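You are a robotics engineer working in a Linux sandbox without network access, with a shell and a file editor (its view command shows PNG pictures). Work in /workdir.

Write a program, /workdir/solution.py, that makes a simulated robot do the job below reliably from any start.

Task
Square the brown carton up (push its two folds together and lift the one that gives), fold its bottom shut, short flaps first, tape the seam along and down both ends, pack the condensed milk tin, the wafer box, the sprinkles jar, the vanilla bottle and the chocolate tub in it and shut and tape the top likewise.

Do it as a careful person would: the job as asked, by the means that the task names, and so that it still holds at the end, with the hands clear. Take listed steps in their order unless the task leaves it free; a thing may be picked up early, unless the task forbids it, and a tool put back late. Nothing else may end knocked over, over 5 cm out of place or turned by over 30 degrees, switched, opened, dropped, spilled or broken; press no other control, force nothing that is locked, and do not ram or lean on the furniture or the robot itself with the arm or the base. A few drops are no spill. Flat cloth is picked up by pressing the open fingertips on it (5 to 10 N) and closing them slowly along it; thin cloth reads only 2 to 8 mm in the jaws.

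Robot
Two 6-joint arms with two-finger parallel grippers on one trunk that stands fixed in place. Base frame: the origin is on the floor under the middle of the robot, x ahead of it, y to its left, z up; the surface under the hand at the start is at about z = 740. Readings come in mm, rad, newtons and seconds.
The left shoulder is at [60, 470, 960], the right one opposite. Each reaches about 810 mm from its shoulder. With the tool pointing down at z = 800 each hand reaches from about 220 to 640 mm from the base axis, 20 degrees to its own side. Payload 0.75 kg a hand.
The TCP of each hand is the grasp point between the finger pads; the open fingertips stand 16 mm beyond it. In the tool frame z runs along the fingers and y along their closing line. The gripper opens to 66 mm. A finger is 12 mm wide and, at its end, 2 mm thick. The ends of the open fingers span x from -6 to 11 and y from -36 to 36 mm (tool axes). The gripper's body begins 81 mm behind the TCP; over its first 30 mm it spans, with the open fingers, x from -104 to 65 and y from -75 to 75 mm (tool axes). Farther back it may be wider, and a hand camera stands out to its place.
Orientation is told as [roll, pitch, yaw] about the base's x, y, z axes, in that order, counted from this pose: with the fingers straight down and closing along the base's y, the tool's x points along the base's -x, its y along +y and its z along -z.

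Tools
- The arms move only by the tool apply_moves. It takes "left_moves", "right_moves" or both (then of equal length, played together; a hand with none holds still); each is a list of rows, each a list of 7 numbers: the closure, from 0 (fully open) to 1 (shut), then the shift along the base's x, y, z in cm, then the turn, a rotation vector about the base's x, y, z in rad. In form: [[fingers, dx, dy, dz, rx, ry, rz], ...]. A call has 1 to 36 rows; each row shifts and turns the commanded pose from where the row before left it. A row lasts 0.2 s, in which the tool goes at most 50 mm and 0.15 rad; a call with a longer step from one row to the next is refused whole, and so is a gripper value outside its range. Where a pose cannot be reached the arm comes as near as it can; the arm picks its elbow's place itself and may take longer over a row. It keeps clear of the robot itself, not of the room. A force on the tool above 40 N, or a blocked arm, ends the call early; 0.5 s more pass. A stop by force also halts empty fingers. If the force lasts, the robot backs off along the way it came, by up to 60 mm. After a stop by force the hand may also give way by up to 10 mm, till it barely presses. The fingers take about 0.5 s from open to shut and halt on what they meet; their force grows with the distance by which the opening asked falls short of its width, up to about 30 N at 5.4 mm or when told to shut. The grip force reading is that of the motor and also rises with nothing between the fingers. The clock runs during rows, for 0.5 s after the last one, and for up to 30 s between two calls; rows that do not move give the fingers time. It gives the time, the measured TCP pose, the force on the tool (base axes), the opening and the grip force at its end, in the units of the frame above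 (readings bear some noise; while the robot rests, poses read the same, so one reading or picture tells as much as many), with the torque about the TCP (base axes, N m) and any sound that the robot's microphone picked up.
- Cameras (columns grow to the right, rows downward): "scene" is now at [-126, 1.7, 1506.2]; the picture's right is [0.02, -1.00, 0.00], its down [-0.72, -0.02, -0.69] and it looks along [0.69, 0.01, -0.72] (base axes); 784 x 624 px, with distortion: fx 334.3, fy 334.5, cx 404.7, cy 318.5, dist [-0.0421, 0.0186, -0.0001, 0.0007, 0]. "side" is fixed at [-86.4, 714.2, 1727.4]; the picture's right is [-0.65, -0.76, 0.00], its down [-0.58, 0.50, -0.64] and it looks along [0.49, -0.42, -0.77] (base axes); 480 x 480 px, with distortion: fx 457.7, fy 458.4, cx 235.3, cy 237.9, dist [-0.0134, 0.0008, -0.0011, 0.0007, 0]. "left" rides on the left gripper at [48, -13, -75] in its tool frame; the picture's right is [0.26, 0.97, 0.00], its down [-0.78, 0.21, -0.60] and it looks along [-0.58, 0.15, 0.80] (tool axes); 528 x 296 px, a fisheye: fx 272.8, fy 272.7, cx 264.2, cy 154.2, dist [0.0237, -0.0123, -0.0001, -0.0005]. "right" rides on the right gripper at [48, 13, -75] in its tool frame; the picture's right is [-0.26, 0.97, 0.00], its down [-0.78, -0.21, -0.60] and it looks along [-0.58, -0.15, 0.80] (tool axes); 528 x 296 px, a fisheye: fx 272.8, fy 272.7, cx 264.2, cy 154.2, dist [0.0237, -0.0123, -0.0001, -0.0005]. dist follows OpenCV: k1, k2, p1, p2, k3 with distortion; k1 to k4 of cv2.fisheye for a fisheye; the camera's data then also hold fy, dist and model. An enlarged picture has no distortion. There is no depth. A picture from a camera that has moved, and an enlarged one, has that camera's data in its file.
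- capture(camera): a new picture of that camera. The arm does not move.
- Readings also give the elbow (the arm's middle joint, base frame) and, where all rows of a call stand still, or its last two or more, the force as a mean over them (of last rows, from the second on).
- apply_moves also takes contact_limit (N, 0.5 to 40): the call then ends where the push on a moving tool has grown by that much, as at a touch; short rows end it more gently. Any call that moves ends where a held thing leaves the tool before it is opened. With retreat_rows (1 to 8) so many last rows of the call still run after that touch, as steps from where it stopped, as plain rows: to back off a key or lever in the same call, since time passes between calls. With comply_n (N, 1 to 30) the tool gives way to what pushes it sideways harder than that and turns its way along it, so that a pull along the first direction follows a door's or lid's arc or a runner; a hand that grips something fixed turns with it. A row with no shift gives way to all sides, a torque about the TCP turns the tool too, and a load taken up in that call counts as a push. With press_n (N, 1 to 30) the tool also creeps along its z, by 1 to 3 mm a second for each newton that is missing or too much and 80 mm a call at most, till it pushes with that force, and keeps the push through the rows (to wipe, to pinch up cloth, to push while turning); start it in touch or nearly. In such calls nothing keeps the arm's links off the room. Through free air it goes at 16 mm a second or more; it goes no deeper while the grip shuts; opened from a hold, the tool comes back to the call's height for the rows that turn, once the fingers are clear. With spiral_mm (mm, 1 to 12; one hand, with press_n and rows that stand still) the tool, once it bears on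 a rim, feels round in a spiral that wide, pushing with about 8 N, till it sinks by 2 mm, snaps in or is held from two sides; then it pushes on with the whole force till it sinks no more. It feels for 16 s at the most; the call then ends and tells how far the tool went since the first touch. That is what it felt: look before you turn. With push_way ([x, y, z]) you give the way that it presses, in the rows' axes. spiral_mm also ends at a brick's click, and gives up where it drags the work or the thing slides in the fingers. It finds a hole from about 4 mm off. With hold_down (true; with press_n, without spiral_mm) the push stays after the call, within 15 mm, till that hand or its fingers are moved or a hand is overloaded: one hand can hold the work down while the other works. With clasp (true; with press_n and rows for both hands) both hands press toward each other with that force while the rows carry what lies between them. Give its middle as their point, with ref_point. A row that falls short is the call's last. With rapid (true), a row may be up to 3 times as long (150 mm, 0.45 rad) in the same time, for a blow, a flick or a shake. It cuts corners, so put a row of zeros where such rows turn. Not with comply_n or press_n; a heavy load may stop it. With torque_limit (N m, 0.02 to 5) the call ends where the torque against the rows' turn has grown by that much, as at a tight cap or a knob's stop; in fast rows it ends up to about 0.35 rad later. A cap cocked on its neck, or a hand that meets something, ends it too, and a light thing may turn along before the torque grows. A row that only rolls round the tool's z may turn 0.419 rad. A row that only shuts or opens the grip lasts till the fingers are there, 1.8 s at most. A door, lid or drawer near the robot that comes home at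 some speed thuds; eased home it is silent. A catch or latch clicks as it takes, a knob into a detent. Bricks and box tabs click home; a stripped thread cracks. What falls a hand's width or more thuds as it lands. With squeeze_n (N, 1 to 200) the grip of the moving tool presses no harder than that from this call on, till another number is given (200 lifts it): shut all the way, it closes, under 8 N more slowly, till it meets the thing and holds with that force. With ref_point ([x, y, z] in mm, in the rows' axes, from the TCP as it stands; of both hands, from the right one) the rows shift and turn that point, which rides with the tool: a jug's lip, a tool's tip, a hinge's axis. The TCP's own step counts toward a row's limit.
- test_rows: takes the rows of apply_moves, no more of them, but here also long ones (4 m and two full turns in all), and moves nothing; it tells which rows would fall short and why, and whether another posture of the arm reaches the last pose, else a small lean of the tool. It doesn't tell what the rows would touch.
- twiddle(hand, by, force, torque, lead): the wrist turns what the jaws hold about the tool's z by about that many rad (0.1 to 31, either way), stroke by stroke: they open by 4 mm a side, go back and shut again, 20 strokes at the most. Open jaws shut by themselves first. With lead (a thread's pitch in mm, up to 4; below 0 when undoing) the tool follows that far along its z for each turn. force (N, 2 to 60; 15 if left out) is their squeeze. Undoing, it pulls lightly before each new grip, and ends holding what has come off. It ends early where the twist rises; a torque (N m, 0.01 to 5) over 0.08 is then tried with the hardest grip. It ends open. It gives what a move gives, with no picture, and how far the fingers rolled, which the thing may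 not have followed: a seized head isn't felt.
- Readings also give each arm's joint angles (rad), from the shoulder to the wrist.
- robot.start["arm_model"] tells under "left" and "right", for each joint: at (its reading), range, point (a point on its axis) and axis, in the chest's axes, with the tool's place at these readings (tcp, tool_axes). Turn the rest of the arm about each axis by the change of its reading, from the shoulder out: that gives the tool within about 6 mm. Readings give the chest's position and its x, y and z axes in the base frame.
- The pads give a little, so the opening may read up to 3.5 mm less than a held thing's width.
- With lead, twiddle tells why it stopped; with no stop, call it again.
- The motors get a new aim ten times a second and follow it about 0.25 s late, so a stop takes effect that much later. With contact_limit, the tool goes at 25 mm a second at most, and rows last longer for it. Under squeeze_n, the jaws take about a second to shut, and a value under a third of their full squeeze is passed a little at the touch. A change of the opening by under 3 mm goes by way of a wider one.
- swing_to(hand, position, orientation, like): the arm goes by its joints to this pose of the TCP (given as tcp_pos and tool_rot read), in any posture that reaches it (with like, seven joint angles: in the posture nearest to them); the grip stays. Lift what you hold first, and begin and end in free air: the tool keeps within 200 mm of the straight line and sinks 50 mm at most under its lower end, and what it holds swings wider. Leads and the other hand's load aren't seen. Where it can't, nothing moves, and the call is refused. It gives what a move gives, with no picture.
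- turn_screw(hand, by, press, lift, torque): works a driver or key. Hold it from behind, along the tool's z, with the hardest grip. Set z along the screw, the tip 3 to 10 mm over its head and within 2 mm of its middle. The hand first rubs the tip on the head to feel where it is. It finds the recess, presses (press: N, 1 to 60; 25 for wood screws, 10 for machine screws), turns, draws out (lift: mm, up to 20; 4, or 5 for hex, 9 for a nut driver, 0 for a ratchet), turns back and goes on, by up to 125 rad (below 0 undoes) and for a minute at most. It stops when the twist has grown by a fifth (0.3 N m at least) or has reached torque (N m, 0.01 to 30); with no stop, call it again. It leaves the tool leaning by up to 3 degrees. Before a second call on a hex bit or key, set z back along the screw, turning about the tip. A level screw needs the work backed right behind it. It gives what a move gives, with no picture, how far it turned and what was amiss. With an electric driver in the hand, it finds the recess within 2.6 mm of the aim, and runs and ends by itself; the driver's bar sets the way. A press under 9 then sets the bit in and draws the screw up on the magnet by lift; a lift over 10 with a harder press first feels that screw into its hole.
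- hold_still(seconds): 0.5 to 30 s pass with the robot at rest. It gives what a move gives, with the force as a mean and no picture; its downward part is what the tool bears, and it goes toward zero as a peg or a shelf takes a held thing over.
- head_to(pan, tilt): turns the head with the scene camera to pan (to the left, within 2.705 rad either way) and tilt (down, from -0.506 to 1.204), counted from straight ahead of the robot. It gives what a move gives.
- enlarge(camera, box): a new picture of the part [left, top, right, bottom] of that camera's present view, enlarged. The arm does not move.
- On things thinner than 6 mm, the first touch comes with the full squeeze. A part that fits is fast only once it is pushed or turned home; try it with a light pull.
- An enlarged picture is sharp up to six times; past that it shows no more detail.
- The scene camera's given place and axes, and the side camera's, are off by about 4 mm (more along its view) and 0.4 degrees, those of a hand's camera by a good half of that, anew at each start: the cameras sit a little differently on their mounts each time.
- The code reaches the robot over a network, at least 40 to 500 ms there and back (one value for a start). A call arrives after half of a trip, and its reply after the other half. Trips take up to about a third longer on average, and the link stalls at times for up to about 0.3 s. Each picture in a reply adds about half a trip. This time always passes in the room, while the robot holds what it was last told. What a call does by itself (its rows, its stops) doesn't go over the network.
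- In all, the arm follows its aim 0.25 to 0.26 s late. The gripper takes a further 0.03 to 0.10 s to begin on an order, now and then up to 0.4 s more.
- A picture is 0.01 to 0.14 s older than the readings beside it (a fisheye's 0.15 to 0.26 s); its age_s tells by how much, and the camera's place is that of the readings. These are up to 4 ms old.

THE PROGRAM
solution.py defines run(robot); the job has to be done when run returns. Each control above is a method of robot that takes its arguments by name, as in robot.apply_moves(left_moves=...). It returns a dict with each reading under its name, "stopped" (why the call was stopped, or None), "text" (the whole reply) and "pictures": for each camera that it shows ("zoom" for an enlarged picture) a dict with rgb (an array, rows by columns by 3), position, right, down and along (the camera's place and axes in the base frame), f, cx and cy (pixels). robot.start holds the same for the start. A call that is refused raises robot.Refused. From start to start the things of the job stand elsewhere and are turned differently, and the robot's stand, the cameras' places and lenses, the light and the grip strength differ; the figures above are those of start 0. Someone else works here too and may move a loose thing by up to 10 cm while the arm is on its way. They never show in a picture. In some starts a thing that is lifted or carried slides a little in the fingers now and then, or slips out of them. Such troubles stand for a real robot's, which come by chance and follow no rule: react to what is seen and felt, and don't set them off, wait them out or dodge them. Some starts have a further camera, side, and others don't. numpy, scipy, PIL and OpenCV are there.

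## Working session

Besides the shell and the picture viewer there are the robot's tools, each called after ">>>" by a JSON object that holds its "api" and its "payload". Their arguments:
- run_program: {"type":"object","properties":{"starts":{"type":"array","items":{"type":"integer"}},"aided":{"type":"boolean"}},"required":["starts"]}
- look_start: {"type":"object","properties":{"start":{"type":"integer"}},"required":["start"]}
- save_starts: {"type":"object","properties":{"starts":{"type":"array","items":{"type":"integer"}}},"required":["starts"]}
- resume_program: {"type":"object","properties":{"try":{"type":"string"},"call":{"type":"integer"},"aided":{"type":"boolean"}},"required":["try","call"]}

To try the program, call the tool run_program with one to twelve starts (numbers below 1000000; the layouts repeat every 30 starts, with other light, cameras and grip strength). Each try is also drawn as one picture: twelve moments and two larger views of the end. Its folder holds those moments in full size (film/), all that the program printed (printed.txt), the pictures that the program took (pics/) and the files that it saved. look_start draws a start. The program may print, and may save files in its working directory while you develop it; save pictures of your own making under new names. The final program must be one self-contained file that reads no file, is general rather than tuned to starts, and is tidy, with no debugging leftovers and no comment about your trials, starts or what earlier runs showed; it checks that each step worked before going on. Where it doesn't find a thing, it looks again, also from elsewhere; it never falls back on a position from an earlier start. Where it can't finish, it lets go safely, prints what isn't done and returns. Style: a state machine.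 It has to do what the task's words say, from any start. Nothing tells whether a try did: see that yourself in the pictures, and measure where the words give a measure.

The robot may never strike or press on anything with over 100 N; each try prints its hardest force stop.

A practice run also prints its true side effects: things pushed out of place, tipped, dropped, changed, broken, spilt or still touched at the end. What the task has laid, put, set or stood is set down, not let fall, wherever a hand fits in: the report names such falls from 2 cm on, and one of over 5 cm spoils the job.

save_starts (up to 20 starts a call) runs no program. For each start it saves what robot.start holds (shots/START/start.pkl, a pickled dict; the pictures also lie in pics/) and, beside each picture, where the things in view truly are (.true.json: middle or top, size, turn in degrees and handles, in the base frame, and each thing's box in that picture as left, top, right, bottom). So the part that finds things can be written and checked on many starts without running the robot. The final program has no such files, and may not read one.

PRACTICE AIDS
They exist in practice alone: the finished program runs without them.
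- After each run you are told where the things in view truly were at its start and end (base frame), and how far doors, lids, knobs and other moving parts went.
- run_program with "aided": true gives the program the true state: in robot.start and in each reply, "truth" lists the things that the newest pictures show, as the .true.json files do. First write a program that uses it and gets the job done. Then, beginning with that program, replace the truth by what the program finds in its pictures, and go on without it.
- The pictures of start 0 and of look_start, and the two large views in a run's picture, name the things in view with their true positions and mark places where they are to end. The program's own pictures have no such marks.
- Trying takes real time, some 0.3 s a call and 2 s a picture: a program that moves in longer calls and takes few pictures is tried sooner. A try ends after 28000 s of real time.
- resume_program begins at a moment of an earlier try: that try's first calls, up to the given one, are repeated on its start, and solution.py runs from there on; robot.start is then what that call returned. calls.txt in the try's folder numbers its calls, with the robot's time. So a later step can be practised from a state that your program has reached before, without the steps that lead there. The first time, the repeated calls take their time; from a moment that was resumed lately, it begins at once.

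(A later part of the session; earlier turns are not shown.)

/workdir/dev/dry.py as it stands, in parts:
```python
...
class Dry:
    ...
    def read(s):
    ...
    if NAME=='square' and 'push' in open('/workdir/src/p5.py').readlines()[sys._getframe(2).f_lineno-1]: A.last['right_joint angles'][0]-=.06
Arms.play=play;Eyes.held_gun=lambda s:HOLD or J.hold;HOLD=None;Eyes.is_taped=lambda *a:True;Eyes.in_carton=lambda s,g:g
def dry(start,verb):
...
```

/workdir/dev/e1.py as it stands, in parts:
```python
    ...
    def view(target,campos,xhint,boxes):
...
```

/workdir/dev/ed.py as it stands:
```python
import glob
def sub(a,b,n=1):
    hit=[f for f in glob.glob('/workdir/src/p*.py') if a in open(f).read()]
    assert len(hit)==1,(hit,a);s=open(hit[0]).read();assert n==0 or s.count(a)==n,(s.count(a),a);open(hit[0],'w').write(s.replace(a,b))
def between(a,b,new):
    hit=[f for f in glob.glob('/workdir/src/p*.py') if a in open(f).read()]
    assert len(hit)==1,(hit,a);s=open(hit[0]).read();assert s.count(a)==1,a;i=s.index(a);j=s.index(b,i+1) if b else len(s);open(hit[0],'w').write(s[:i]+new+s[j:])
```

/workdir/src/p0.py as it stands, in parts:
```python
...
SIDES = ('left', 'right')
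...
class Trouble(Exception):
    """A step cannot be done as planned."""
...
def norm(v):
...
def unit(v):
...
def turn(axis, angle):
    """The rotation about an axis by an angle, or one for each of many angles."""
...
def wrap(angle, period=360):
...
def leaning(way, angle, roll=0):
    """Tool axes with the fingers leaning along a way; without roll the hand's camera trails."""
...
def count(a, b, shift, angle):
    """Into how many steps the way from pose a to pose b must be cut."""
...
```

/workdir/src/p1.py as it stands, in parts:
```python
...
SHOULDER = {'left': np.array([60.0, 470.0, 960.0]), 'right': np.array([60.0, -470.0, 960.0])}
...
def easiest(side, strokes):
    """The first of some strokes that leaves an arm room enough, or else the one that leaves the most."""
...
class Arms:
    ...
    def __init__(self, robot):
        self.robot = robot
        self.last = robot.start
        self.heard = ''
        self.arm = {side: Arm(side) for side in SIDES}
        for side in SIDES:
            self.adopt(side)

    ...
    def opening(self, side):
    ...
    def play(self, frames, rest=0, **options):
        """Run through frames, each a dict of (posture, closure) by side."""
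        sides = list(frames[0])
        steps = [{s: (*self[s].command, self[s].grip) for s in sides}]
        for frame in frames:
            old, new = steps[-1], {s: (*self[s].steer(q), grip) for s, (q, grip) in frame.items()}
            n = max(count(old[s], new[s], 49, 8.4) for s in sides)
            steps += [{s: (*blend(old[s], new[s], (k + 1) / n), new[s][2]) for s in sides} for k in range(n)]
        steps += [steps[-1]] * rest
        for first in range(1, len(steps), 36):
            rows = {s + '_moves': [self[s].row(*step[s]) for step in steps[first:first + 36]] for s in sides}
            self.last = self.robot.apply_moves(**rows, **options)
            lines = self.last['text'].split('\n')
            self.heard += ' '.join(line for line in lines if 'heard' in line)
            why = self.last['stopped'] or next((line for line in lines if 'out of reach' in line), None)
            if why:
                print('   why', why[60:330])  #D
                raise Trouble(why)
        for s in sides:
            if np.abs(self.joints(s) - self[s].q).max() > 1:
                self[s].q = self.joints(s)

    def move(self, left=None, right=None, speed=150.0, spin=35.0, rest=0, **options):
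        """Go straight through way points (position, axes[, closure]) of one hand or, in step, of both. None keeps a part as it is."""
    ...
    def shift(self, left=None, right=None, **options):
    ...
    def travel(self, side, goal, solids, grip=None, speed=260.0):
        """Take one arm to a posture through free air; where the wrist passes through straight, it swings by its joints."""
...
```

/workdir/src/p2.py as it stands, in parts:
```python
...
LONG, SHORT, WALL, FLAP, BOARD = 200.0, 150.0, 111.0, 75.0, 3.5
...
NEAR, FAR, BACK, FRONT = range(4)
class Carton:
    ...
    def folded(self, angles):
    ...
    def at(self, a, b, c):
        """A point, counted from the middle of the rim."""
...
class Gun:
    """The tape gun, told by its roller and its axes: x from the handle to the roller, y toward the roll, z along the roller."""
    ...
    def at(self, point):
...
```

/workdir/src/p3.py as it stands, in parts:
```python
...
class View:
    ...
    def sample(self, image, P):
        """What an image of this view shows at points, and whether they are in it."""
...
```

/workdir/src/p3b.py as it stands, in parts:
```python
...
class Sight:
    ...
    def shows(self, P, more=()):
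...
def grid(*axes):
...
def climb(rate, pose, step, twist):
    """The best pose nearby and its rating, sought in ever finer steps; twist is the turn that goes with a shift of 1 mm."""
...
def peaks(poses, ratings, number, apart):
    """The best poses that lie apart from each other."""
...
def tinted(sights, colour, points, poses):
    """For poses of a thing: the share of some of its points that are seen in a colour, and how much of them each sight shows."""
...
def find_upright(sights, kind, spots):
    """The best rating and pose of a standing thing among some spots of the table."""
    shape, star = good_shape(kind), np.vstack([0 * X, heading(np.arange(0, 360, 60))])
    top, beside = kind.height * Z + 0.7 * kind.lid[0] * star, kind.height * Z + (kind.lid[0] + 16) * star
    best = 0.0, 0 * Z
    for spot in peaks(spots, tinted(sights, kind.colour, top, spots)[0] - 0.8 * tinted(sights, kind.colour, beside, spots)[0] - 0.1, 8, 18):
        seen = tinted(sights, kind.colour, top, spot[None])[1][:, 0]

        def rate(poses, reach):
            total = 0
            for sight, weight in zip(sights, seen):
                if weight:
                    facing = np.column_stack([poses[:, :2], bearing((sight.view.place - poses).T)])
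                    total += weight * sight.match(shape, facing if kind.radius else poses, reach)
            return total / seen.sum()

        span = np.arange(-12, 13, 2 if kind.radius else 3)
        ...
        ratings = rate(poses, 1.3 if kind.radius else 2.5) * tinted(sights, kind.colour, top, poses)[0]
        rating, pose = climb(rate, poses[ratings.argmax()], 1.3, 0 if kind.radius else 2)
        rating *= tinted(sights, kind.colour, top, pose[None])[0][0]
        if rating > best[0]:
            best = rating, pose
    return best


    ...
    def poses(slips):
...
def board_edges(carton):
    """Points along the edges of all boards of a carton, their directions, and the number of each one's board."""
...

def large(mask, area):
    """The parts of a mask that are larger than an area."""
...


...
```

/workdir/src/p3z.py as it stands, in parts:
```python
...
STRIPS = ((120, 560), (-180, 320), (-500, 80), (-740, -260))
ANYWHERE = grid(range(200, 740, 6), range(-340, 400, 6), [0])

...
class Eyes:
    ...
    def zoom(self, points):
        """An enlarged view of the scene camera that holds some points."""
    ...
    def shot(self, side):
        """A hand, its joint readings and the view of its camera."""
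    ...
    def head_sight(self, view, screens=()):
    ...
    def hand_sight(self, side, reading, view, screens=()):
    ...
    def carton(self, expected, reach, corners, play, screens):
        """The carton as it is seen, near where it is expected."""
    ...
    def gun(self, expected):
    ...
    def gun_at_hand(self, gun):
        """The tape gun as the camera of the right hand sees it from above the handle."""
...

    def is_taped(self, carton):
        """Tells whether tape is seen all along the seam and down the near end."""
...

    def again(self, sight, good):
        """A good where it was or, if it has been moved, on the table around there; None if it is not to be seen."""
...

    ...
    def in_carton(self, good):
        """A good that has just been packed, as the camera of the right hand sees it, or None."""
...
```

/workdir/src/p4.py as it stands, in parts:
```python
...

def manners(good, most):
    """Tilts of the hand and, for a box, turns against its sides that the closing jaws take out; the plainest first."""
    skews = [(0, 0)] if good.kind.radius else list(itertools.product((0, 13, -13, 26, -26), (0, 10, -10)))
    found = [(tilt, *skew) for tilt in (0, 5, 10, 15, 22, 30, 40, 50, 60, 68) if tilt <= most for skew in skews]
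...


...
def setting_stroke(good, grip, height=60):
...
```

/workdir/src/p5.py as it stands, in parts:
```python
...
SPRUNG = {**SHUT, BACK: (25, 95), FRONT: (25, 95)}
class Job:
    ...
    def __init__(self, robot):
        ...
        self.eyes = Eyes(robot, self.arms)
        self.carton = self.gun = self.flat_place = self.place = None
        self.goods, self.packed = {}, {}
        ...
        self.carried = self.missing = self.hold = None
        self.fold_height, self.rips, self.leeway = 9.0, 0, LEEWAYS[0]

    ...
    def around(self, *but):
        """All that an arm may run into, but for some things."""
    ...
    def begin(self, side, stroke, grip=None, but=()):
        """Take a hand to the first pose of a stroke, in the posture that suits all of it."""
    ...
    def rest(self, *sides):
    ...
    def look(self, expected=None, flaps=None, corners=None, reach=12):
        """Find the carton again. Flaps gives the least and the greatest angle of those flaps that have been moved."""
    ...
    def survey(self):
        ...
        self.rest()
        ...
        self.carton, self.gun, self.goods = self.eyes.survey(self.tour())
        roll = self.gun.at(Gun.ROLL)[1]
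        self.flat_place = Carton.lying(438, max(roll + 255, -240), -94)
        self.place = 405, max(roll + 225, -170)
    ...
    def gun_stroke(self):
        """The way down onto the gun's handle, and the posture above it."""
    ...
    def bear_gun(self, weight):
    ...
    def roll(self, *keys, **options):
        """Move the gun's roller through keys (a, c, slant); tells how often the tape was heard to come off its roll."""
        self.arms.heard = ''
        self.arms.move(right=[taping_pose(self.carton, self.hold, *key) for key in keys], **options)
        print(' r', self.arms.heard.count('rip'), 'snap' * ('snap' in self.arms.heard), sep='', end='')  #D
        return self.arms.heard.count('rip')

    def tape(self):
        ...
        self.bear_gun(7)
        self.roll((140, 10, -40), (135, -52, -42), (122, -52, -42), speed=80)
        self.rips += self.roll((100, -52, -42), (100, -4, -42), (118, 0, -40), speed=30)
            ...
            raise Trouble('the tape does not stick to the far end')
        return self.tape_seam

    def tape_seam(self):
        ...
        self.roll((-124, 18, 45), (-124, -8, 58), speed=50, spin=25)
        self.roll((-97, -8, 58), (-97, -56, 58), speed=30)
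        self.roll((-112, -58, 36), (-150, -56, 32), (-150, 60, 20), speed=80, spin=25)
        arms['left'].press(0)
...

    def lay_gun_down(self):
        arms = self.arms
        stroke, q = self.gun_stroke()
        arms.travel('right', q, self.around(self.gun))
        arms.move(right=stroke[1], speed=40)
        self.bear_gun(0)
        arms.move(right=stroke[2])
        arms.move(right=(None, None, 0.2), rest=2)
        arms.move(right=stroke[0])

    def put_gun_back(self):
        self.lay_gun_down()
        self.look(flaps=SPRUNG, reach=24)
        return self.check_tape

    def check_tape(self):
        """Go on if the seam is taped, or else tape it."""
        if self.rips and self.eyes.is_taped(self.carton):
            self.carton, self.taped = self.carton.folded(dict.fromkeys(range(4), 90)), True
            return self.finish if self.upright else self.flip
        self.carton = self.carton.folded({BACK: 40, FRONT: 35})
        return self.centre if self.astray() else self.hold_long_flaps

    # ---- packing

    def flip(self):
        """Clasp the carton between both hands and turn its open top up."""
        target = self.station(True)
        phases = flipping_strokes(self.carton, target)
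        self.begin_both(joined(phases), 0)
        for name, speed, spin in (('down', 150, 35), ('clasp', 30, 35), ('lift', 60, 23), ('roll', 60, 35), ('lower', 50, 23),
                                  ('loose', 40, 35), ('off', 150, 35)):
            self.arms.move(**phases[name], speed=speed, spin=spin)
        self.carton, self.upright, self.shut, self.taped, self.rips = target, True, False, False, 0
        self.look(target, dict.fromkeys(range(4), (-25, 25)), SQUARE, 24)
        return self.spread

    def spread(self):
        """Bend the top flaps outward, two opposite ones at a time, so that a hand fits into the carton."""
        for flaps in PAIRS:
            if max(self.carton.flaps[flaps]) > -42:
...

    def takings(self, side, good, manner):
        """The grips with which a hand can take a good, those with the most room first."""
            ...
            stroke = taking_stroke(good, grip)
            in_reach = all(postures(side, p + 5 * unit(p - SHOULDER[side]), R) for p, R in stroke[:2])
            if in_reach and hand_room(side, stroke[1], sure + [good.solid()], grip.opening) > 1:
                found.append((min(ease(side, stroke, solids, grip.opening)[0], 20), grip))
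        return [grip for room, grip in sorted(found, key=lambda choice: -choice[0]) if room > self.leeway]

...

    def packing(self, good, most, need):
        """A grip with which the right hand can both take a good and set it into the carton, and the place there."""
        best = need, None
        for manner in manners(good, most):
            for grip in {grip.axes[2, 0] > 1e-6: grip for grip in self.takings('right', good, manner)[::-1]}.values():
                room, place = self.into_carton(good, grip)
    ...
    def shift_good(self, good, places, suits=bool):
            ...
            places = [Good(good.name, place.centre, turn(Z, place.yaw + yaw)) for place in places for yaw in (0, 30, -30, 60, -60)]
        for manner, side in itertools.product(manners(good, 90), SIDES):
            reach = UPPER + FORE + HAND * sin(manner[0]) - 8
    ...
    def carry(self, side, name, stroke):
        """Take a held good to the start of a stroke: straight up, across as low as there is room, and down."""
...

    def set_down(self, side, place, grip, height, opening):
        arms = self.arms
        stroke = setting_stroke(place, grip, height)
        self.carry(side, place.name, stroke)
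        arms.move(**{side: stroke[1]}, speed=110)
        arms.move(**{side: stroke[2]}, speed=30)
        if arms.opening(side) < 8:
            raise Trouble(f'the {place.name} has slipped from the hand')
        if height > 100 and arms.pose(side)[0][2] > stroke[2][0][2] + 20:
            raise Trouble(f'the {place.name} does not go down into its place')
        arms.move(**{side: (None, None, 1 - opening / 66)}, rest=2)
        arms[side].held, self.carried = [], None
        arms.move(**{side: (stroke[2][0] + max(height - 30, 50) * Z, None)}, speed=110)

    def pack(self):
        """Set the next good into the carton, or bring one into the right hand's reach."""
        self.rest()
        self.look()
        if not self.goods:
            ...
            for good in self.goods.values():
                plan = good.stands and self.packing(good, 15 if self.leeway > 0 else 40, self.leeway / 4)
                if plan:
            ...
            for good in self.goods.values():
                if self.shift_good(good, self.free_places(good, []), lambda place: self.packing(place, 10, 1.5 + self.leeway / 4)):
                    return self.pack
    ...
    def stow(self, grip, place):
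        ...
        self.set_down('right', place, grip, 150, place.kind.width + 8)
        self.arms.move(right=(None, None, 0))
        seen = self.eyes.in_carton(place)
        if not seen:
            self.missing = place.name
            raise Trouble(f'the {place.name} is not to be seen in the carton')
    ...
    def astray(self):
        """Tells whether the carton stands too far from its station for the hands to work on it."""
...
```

View /workdir/v/a.jpg

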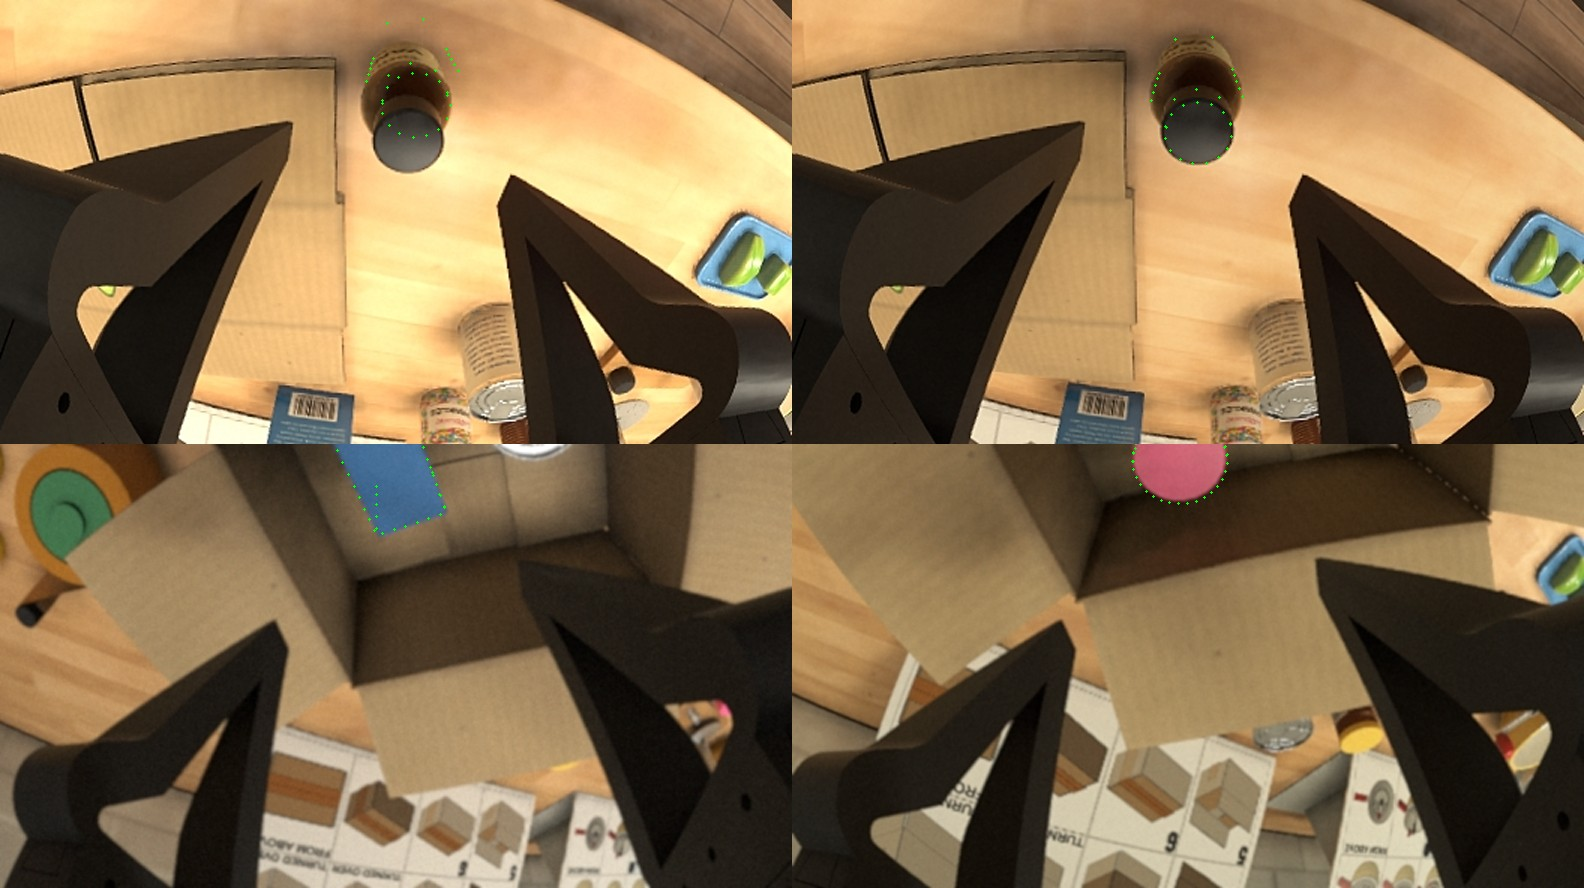

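```bash
cd /workdir && cat > /tmp/e.py <<'E'
exec(open('/workdir/dev/ed.py').read())
sub("""        rating, pose = climb(rate, poses[ratings.argmax()], 1.3, 0 if kind.radius else 2)
        rating *= tinted(sights, kind.colour, top, pose[None])[0][0]
        if rating > best[0]:
            best = rating, pose
""","""        for start in peaks(poses, ratings - 0.6 * ratings.max(), 3, 6):
            rating, pose = climb(rate, start, 1.3, 0 if kind.radius else 2)
            rating *= tinted(sights, kind.colour, top, pose[None])[0][0]
            if rating > best[0]:
                best = rating, pose
""")
# manners
sub('''def manners(good, most):''','''def manners(good, most, cants=(0,)):''')
sub("(0, 13, -13, 26, -26), (0, 10, -10)))","(0, 13, -13, 26, -26), cants))")
sub("itertools.product(manners(good, 90), SIDES)","itertools.product(manners(good, 90, (0, 10, -10)), SIDES)")
# hysteresis
sub("def takings(self, side, good, manner):","def takings(self, side, good, manner, spare=0):")
sub("p + 5 * unit(p - SHOULDER[side])","p + (4 + spare) * unit(p - SHOULDER[side])")
sub("key=lambda choice: -choice[0]) if room > self.leeway]","key=lambda choice: -choice[0]) if room > self.leeway + spare]")
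sub("def packing(self, good, most, need):","def packing(self, good, most, spare=0):")
sub("best = need, None","best = (self.leeway + spare) / 4, None")
sub("self.takings('right', good, manner)[::-1]","self.takings('right', good, manner, spare)[::-1]")
sub("15 if self.leeway > 0 else 40, self.leeway / 4)","15 if self.leeway > 0 else 40)")
sub("self.packing(place, 10, 1.5 + self.leeway / 4)","self.packing(place, 10, 5)")
between("    def set_down(self","    def pack(self)",'''    def set_down(self, side, place, grip, height, opening):
        """Lower a held good from a height onto a place and let go. One that has slid down to its lid hangs lower."""
        arms, kind = self.arms, place.kind
        self.carry(side, place.name, setting_stroke(place, grip, height))
        if arms.opening(side) < kind.width - 8:
            grip = grip._replace(point=grip.point + kind.depth * Z)
        stroke = setting_stroke(place, grip)
        arms.move(**{side: stroke[1]}, speed=110)
        arms.move(**{side: stroke[2]}, speed=30)
        if arms.opening(side) < 8:
            raise Trouble(f'the {place.name} has slipped from the hand')
        if height > 100 and arms.pose(side)[0][2] > stroke[2][0][2] + 20:
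            raise Trouble(f'the {place.name} does not go down into its place')
        arms[side].held, self.carried = [], None
        arms.move(**{side: (None, None, 1 - opening / 66)}, rest=2)
        arms.move(**{side: stroke[0]}, speed=110)

''')
sub("""        self.arms.move(right=(None, None, 0))
        seen = self.eyes.in_carton(place)
""","""        seen = self.eyes.in_carton(place)
        self.arms.shift(right=60 * Z)
""")
# gun
sub("self.carton = self.gun = self.flat_place = self.place = None","self.carton = self.gun = self.gun_place = self.flat_place = self.place = None")
sub("        roll = self.gun.at(Gun.ROLL)[1]\n","        self.gun_place, roll = self.gun, self.gun.at(Gun.ROLL)[1]\n")
between("    def lay_gun_down(self","    # ---- packing",'''    def lay_gun_down(self):
        arms, self.gun = self.arms, self.gun_place
        stroke, q = self.gun_stroke()
        arms.travel('right', q, self.around(self.gun))
        arms.move(right=stroke[1], speed=40)
        self.bear_gun(0)
        arms.move(right=stroke[2])
        arms.move(right=(None, None, 0.2), rest=2)
        arms.move(right=stroke[0])

    def put_gun_back(self):
        self.lay_gun_down()
        self.gun = self.eyes.gun_at_hand(self.gun)
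        self.look(flaps=SPRUNG, reach=24)
        return self.check_tape

    def right_gun(self):
        """Take the tape gun from above and lay it in its place again."""
        arms = self.arms
        keys = [(self.gun, 70), (self.gun, 4), (self.gun, 8), (self.gun_place, 8), (self.gun_place, 4), (self.gun_place, 70)]
        stroke = easiest('right', [[(gun.at(Gun.HANDLE - 15 * X) + height * Z, gun.axes @ leaning(X, 5, roll)) for gun, height in keys]
                                   for roll in (0, 180)])
        self.begin('right', stroke, 0.2)
        arms.move(right=stroke[1], speed=50)
        arms.move(right=(None, None, 1), rest=3)
        arms.move(right=stroke[2:5], speed=40, spin=15)
        arms.move(right=(None, None, 0.2), rest=2)
        arms.move(right=stroke[5])
        self.rest('right')
        self.gun = self.eyes.gun(self.gun_place)
        return self.check_tape

    def is_taped(self):
        """Look at the seam and the near end with the head, and at the far end with the right hand."""
        box = self.carton.folded(dict.fromkeys(range(4), 90))
        if not self.eyes.tape_from_head(box):
            return False
        self.begin('right', easiest('right', [[(box.at(175, 0, 25), leaning(turn(Z, swivel) @ -box.a, 10))] for swivel in (0, -20)]), 0)
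        return self.eyes.tape_from_hand(box)

    def check_tape(self):
        """Go on if the seam is taped, or else tape it."""
        off = self.gun.at(Gun.HANDLE) - self.gun_place.at(Gun.HANDLE)
        if norm(off) > 20 or off[0] < -7 or abs(wrap(self.gun.yaw - self.gun_place.yaw)) > 6:
            return self.right_gun
        if self.passes and self.is_taped():
            self.carton, self.taped = self.carton.folded(dict.fromkeys(range(4), 90)), True
            return self.finish if self.upright else self.flip
        self.carton = self.carton.folded({BACK: 40, FRONT: 35})
        return self.centre if self.astray() else self.hold_long_flaps

''')
sub("self.fold_height, self.rips, self.leeway","self.fold_height, self.passes, self.leeway")
sub("self.taped, self.rips = target","self.taped, self.passes = target")
between("        self.roll((140, 10, -40), (135, -52","        return self.tape_seam",'''        low, wall = -48 if self.upright else -52, 100 - min(2 * self.passes, 4)
        self.roll((140, 10, -40), (135, low, -42), (122, low, -42), speed=80)
        self.roll((wall, low, -42), (wall, -4, -42), (118, 0, -40), speed=30)
        self.passes += 1
''')
sub('''"""Move the gun's roller through keys (a, c, slant); tells how often the tape was heard to come off its roll."""
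        self.arms.heard = \'\'''','''"""Move the gun's roller through keys (a, c, slant)."""
        self.arms.heard = \'\'  #D''')
sub("        return self.arms.heard.count('rip')\n","""        if not 17 < self.arms.opening('right') < 30:
            raise Trouble('the tape gun is not in the hand')
""")
sub("        self.heard = ''\n","        self.heard = ''  #D\n")
sub("if 'heard' in line)\n","if 'heard' in line)  #D\n")
sub("""        self.roll((-97, -8, 58), (-97, -56, 58), speed=30)
        self.roll((-112, -58, 36), (-150, -56, 32), (-150, 60, 20), speed=80, spin=25)""","""        low = -48 if self.upright else -56
        self.roll((-97, -8, 58), (-97, low, 58), speed=30)
        self.roll((-112, low - 2, 36), (-150, low, 32), (-150, 60, 20), speed=80, spin=25)""")
between("    def is_taped(self, carton)","    def again(self",'''    def tape_from_head(self, carton):
        """Tells whether tape is seen all along the seam and down the near end."""
        line = [carton.at(a, 0, BOARD) for a in range(-92, 93, 8)] + [carton.at(-LONG / 2 - BOARD, 0, -c) for c in TAPE_END]
        return shows_tape(self.head_sight(self.zoom(board_edges(carton)[0][:, 0])), np.array(line), carton.b)

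    def tape_from_hand(self, carton):
        """Tells whether the camera of the right hand sees tape down the far end."""
        return shows_tape(self.hand_sight(*self.shot('right')), np.array([carton.at(LONG / 2 + BOARD, 0, -c) for c in TAPE_END]), carton.b)

''')
sub("ANYWHERE = grid(","TAPE_END = 12, 20, 28, 36, 44\nANYWHERE = grid(")
sub("def large(mask, area):",'''def shows_tape(sight, line, across):
    """Tells whether, all along a line, the colour is warmer than that of the bare board to its sides."""
    warmth = {b: sight.view.sample(sight.tones, line + b * across)[0][:, 1:].sum(1) for b in (-45, -8, 8, 45)}
    more = (warmth[-8] + warmth[8] - warmth[-45] - warmth[45]) / 2
    print('   tape seen', '%.2f' % more.min(), (100 * more[-5:]).astype(int), sight.shows(line).mean().round(2))  #D
    return bool((more > 0.2).all())


def large(mask, area):''')
E
python3 /tmp/e.py; python3 /tmp/t.py; sed -i 's/Eyes.is_taped=/Eyes.tape_from_head=Eyes.tape_from_hand=/' dev/dry.py;  dev/par dev/dry.py
```

```text
71_18 0 _at 0.30697732354787577 [ 1.5 -0.8  0. ] 0.30489518132322 [ 1.3 -0.7  0. ]
71_18 2 _at 0.2994557295425396 [ 1.1 -0.2  0. ] 0.298193861717585 [ 1.  -0.3  0. ]
71_1 11 stow 0.19135816666435404 [ 0.1 -1.3  0. ] 0.19156094851746325 [ 0.1 -1.2  0. ]
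71_4 6 stow 0.16780572755905213 [ 1.3  0.3 -0.5] 0.16780572755905213 [ 1.3  0.3 -0.5]
1 l-jar0 l-tin0 | l-tin0 r-tin15 l-box15 r-box10 l-jar0 r-jar10 l-bottle0 r-bottle15 l-tub15 r-tub0 tape_seam(sing11) t749 cpu10
2 l-bottle22 l-tin0 | r-bottle10 l-tin0 r-tin5 l-jar0 r-jar10 l-tub22 r-tub0 l-box15 pack(room-4) r-box0 tape(room-8) tape_seam(sing11) t742 cpu17
4 l-jar0 l-box5 | r-jar10 l-tin40 r-tin15 l-box0 r-box0 l-bottle0 r-bottle10 l-tub30 r-tub5 tape_seam(sing11) t741 cpu10
8 | r-tin10 l-box5 r-box0 l-jar0 r-jar10 l-bottle0 r-bottle10 l-tub10 r-tub0 tape_seam(sing11) t720 cpu8
9 l-tin0 l-bottle0 | r-tin5 l-box15 r-box0 l-jar0 r-jar10 l-bottle0 r-bottle10 l-tub0 r-tub0 tape_seam(sing11) t747 cpu9
13 l-bottle0 | r-bottle10 l-tin0 r-tin10 l-box40 r-box10 l-jar0 r-jar10 l-tub0 r-tub0 tape_seam(sing9) t704 cpu8
15 l-bottle0 l-tin5 | r-tin5 r-bottle15 l-box0 r-box10 l-jar0 r-jar10 l-tub22 r-tub0 tape_seam(sing11) t701 cpu7
18 l-bottle0 l-box40 | r-bottle10 l-tin0 r-tin5 l-box30 r-box10 l-jar5 r-jar10 l-tub0 r-tub0 tape_seam(sing11) t739 cpu9
19 r-tin5 l-bottle5 tape(lim1) | r-tin5 r-bottle10 l-box10 r-box0 l-jar22 r-jar10 l-tub0 r-tub0 tape_seam(sing11) t712 cpu7
21 l-box0 flip(room-5) | r-box10 l-tin0 r-tin5 l-jar0 r-jar10 l-bottle0 r-bottle10 l-tub50 r-tub0 tape(room-3) tape_seam(sing11) t735 cpu10
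23 r-jar0 r-box30 l-tin0 l-bottle0 | r-bottle10 l-tin0 r-tin5 r-jar15 l-tub22 r-tub0 r-box30 r-box0 tape_seam(sing11) t767 cpu21
29 r-bottle22 l-jar0 | r-bottle10 l-tin0 r-tin5 l-box30 r-box0 l-jar0 r-jar10 l-tub0 r-tub0 tape(room-8) tape_seam(sing11) t741 cpu8
```

```bash
cd /workdir && dev/mk "SNAP=('put_gun_back',)"
```

```text
(no output)
```

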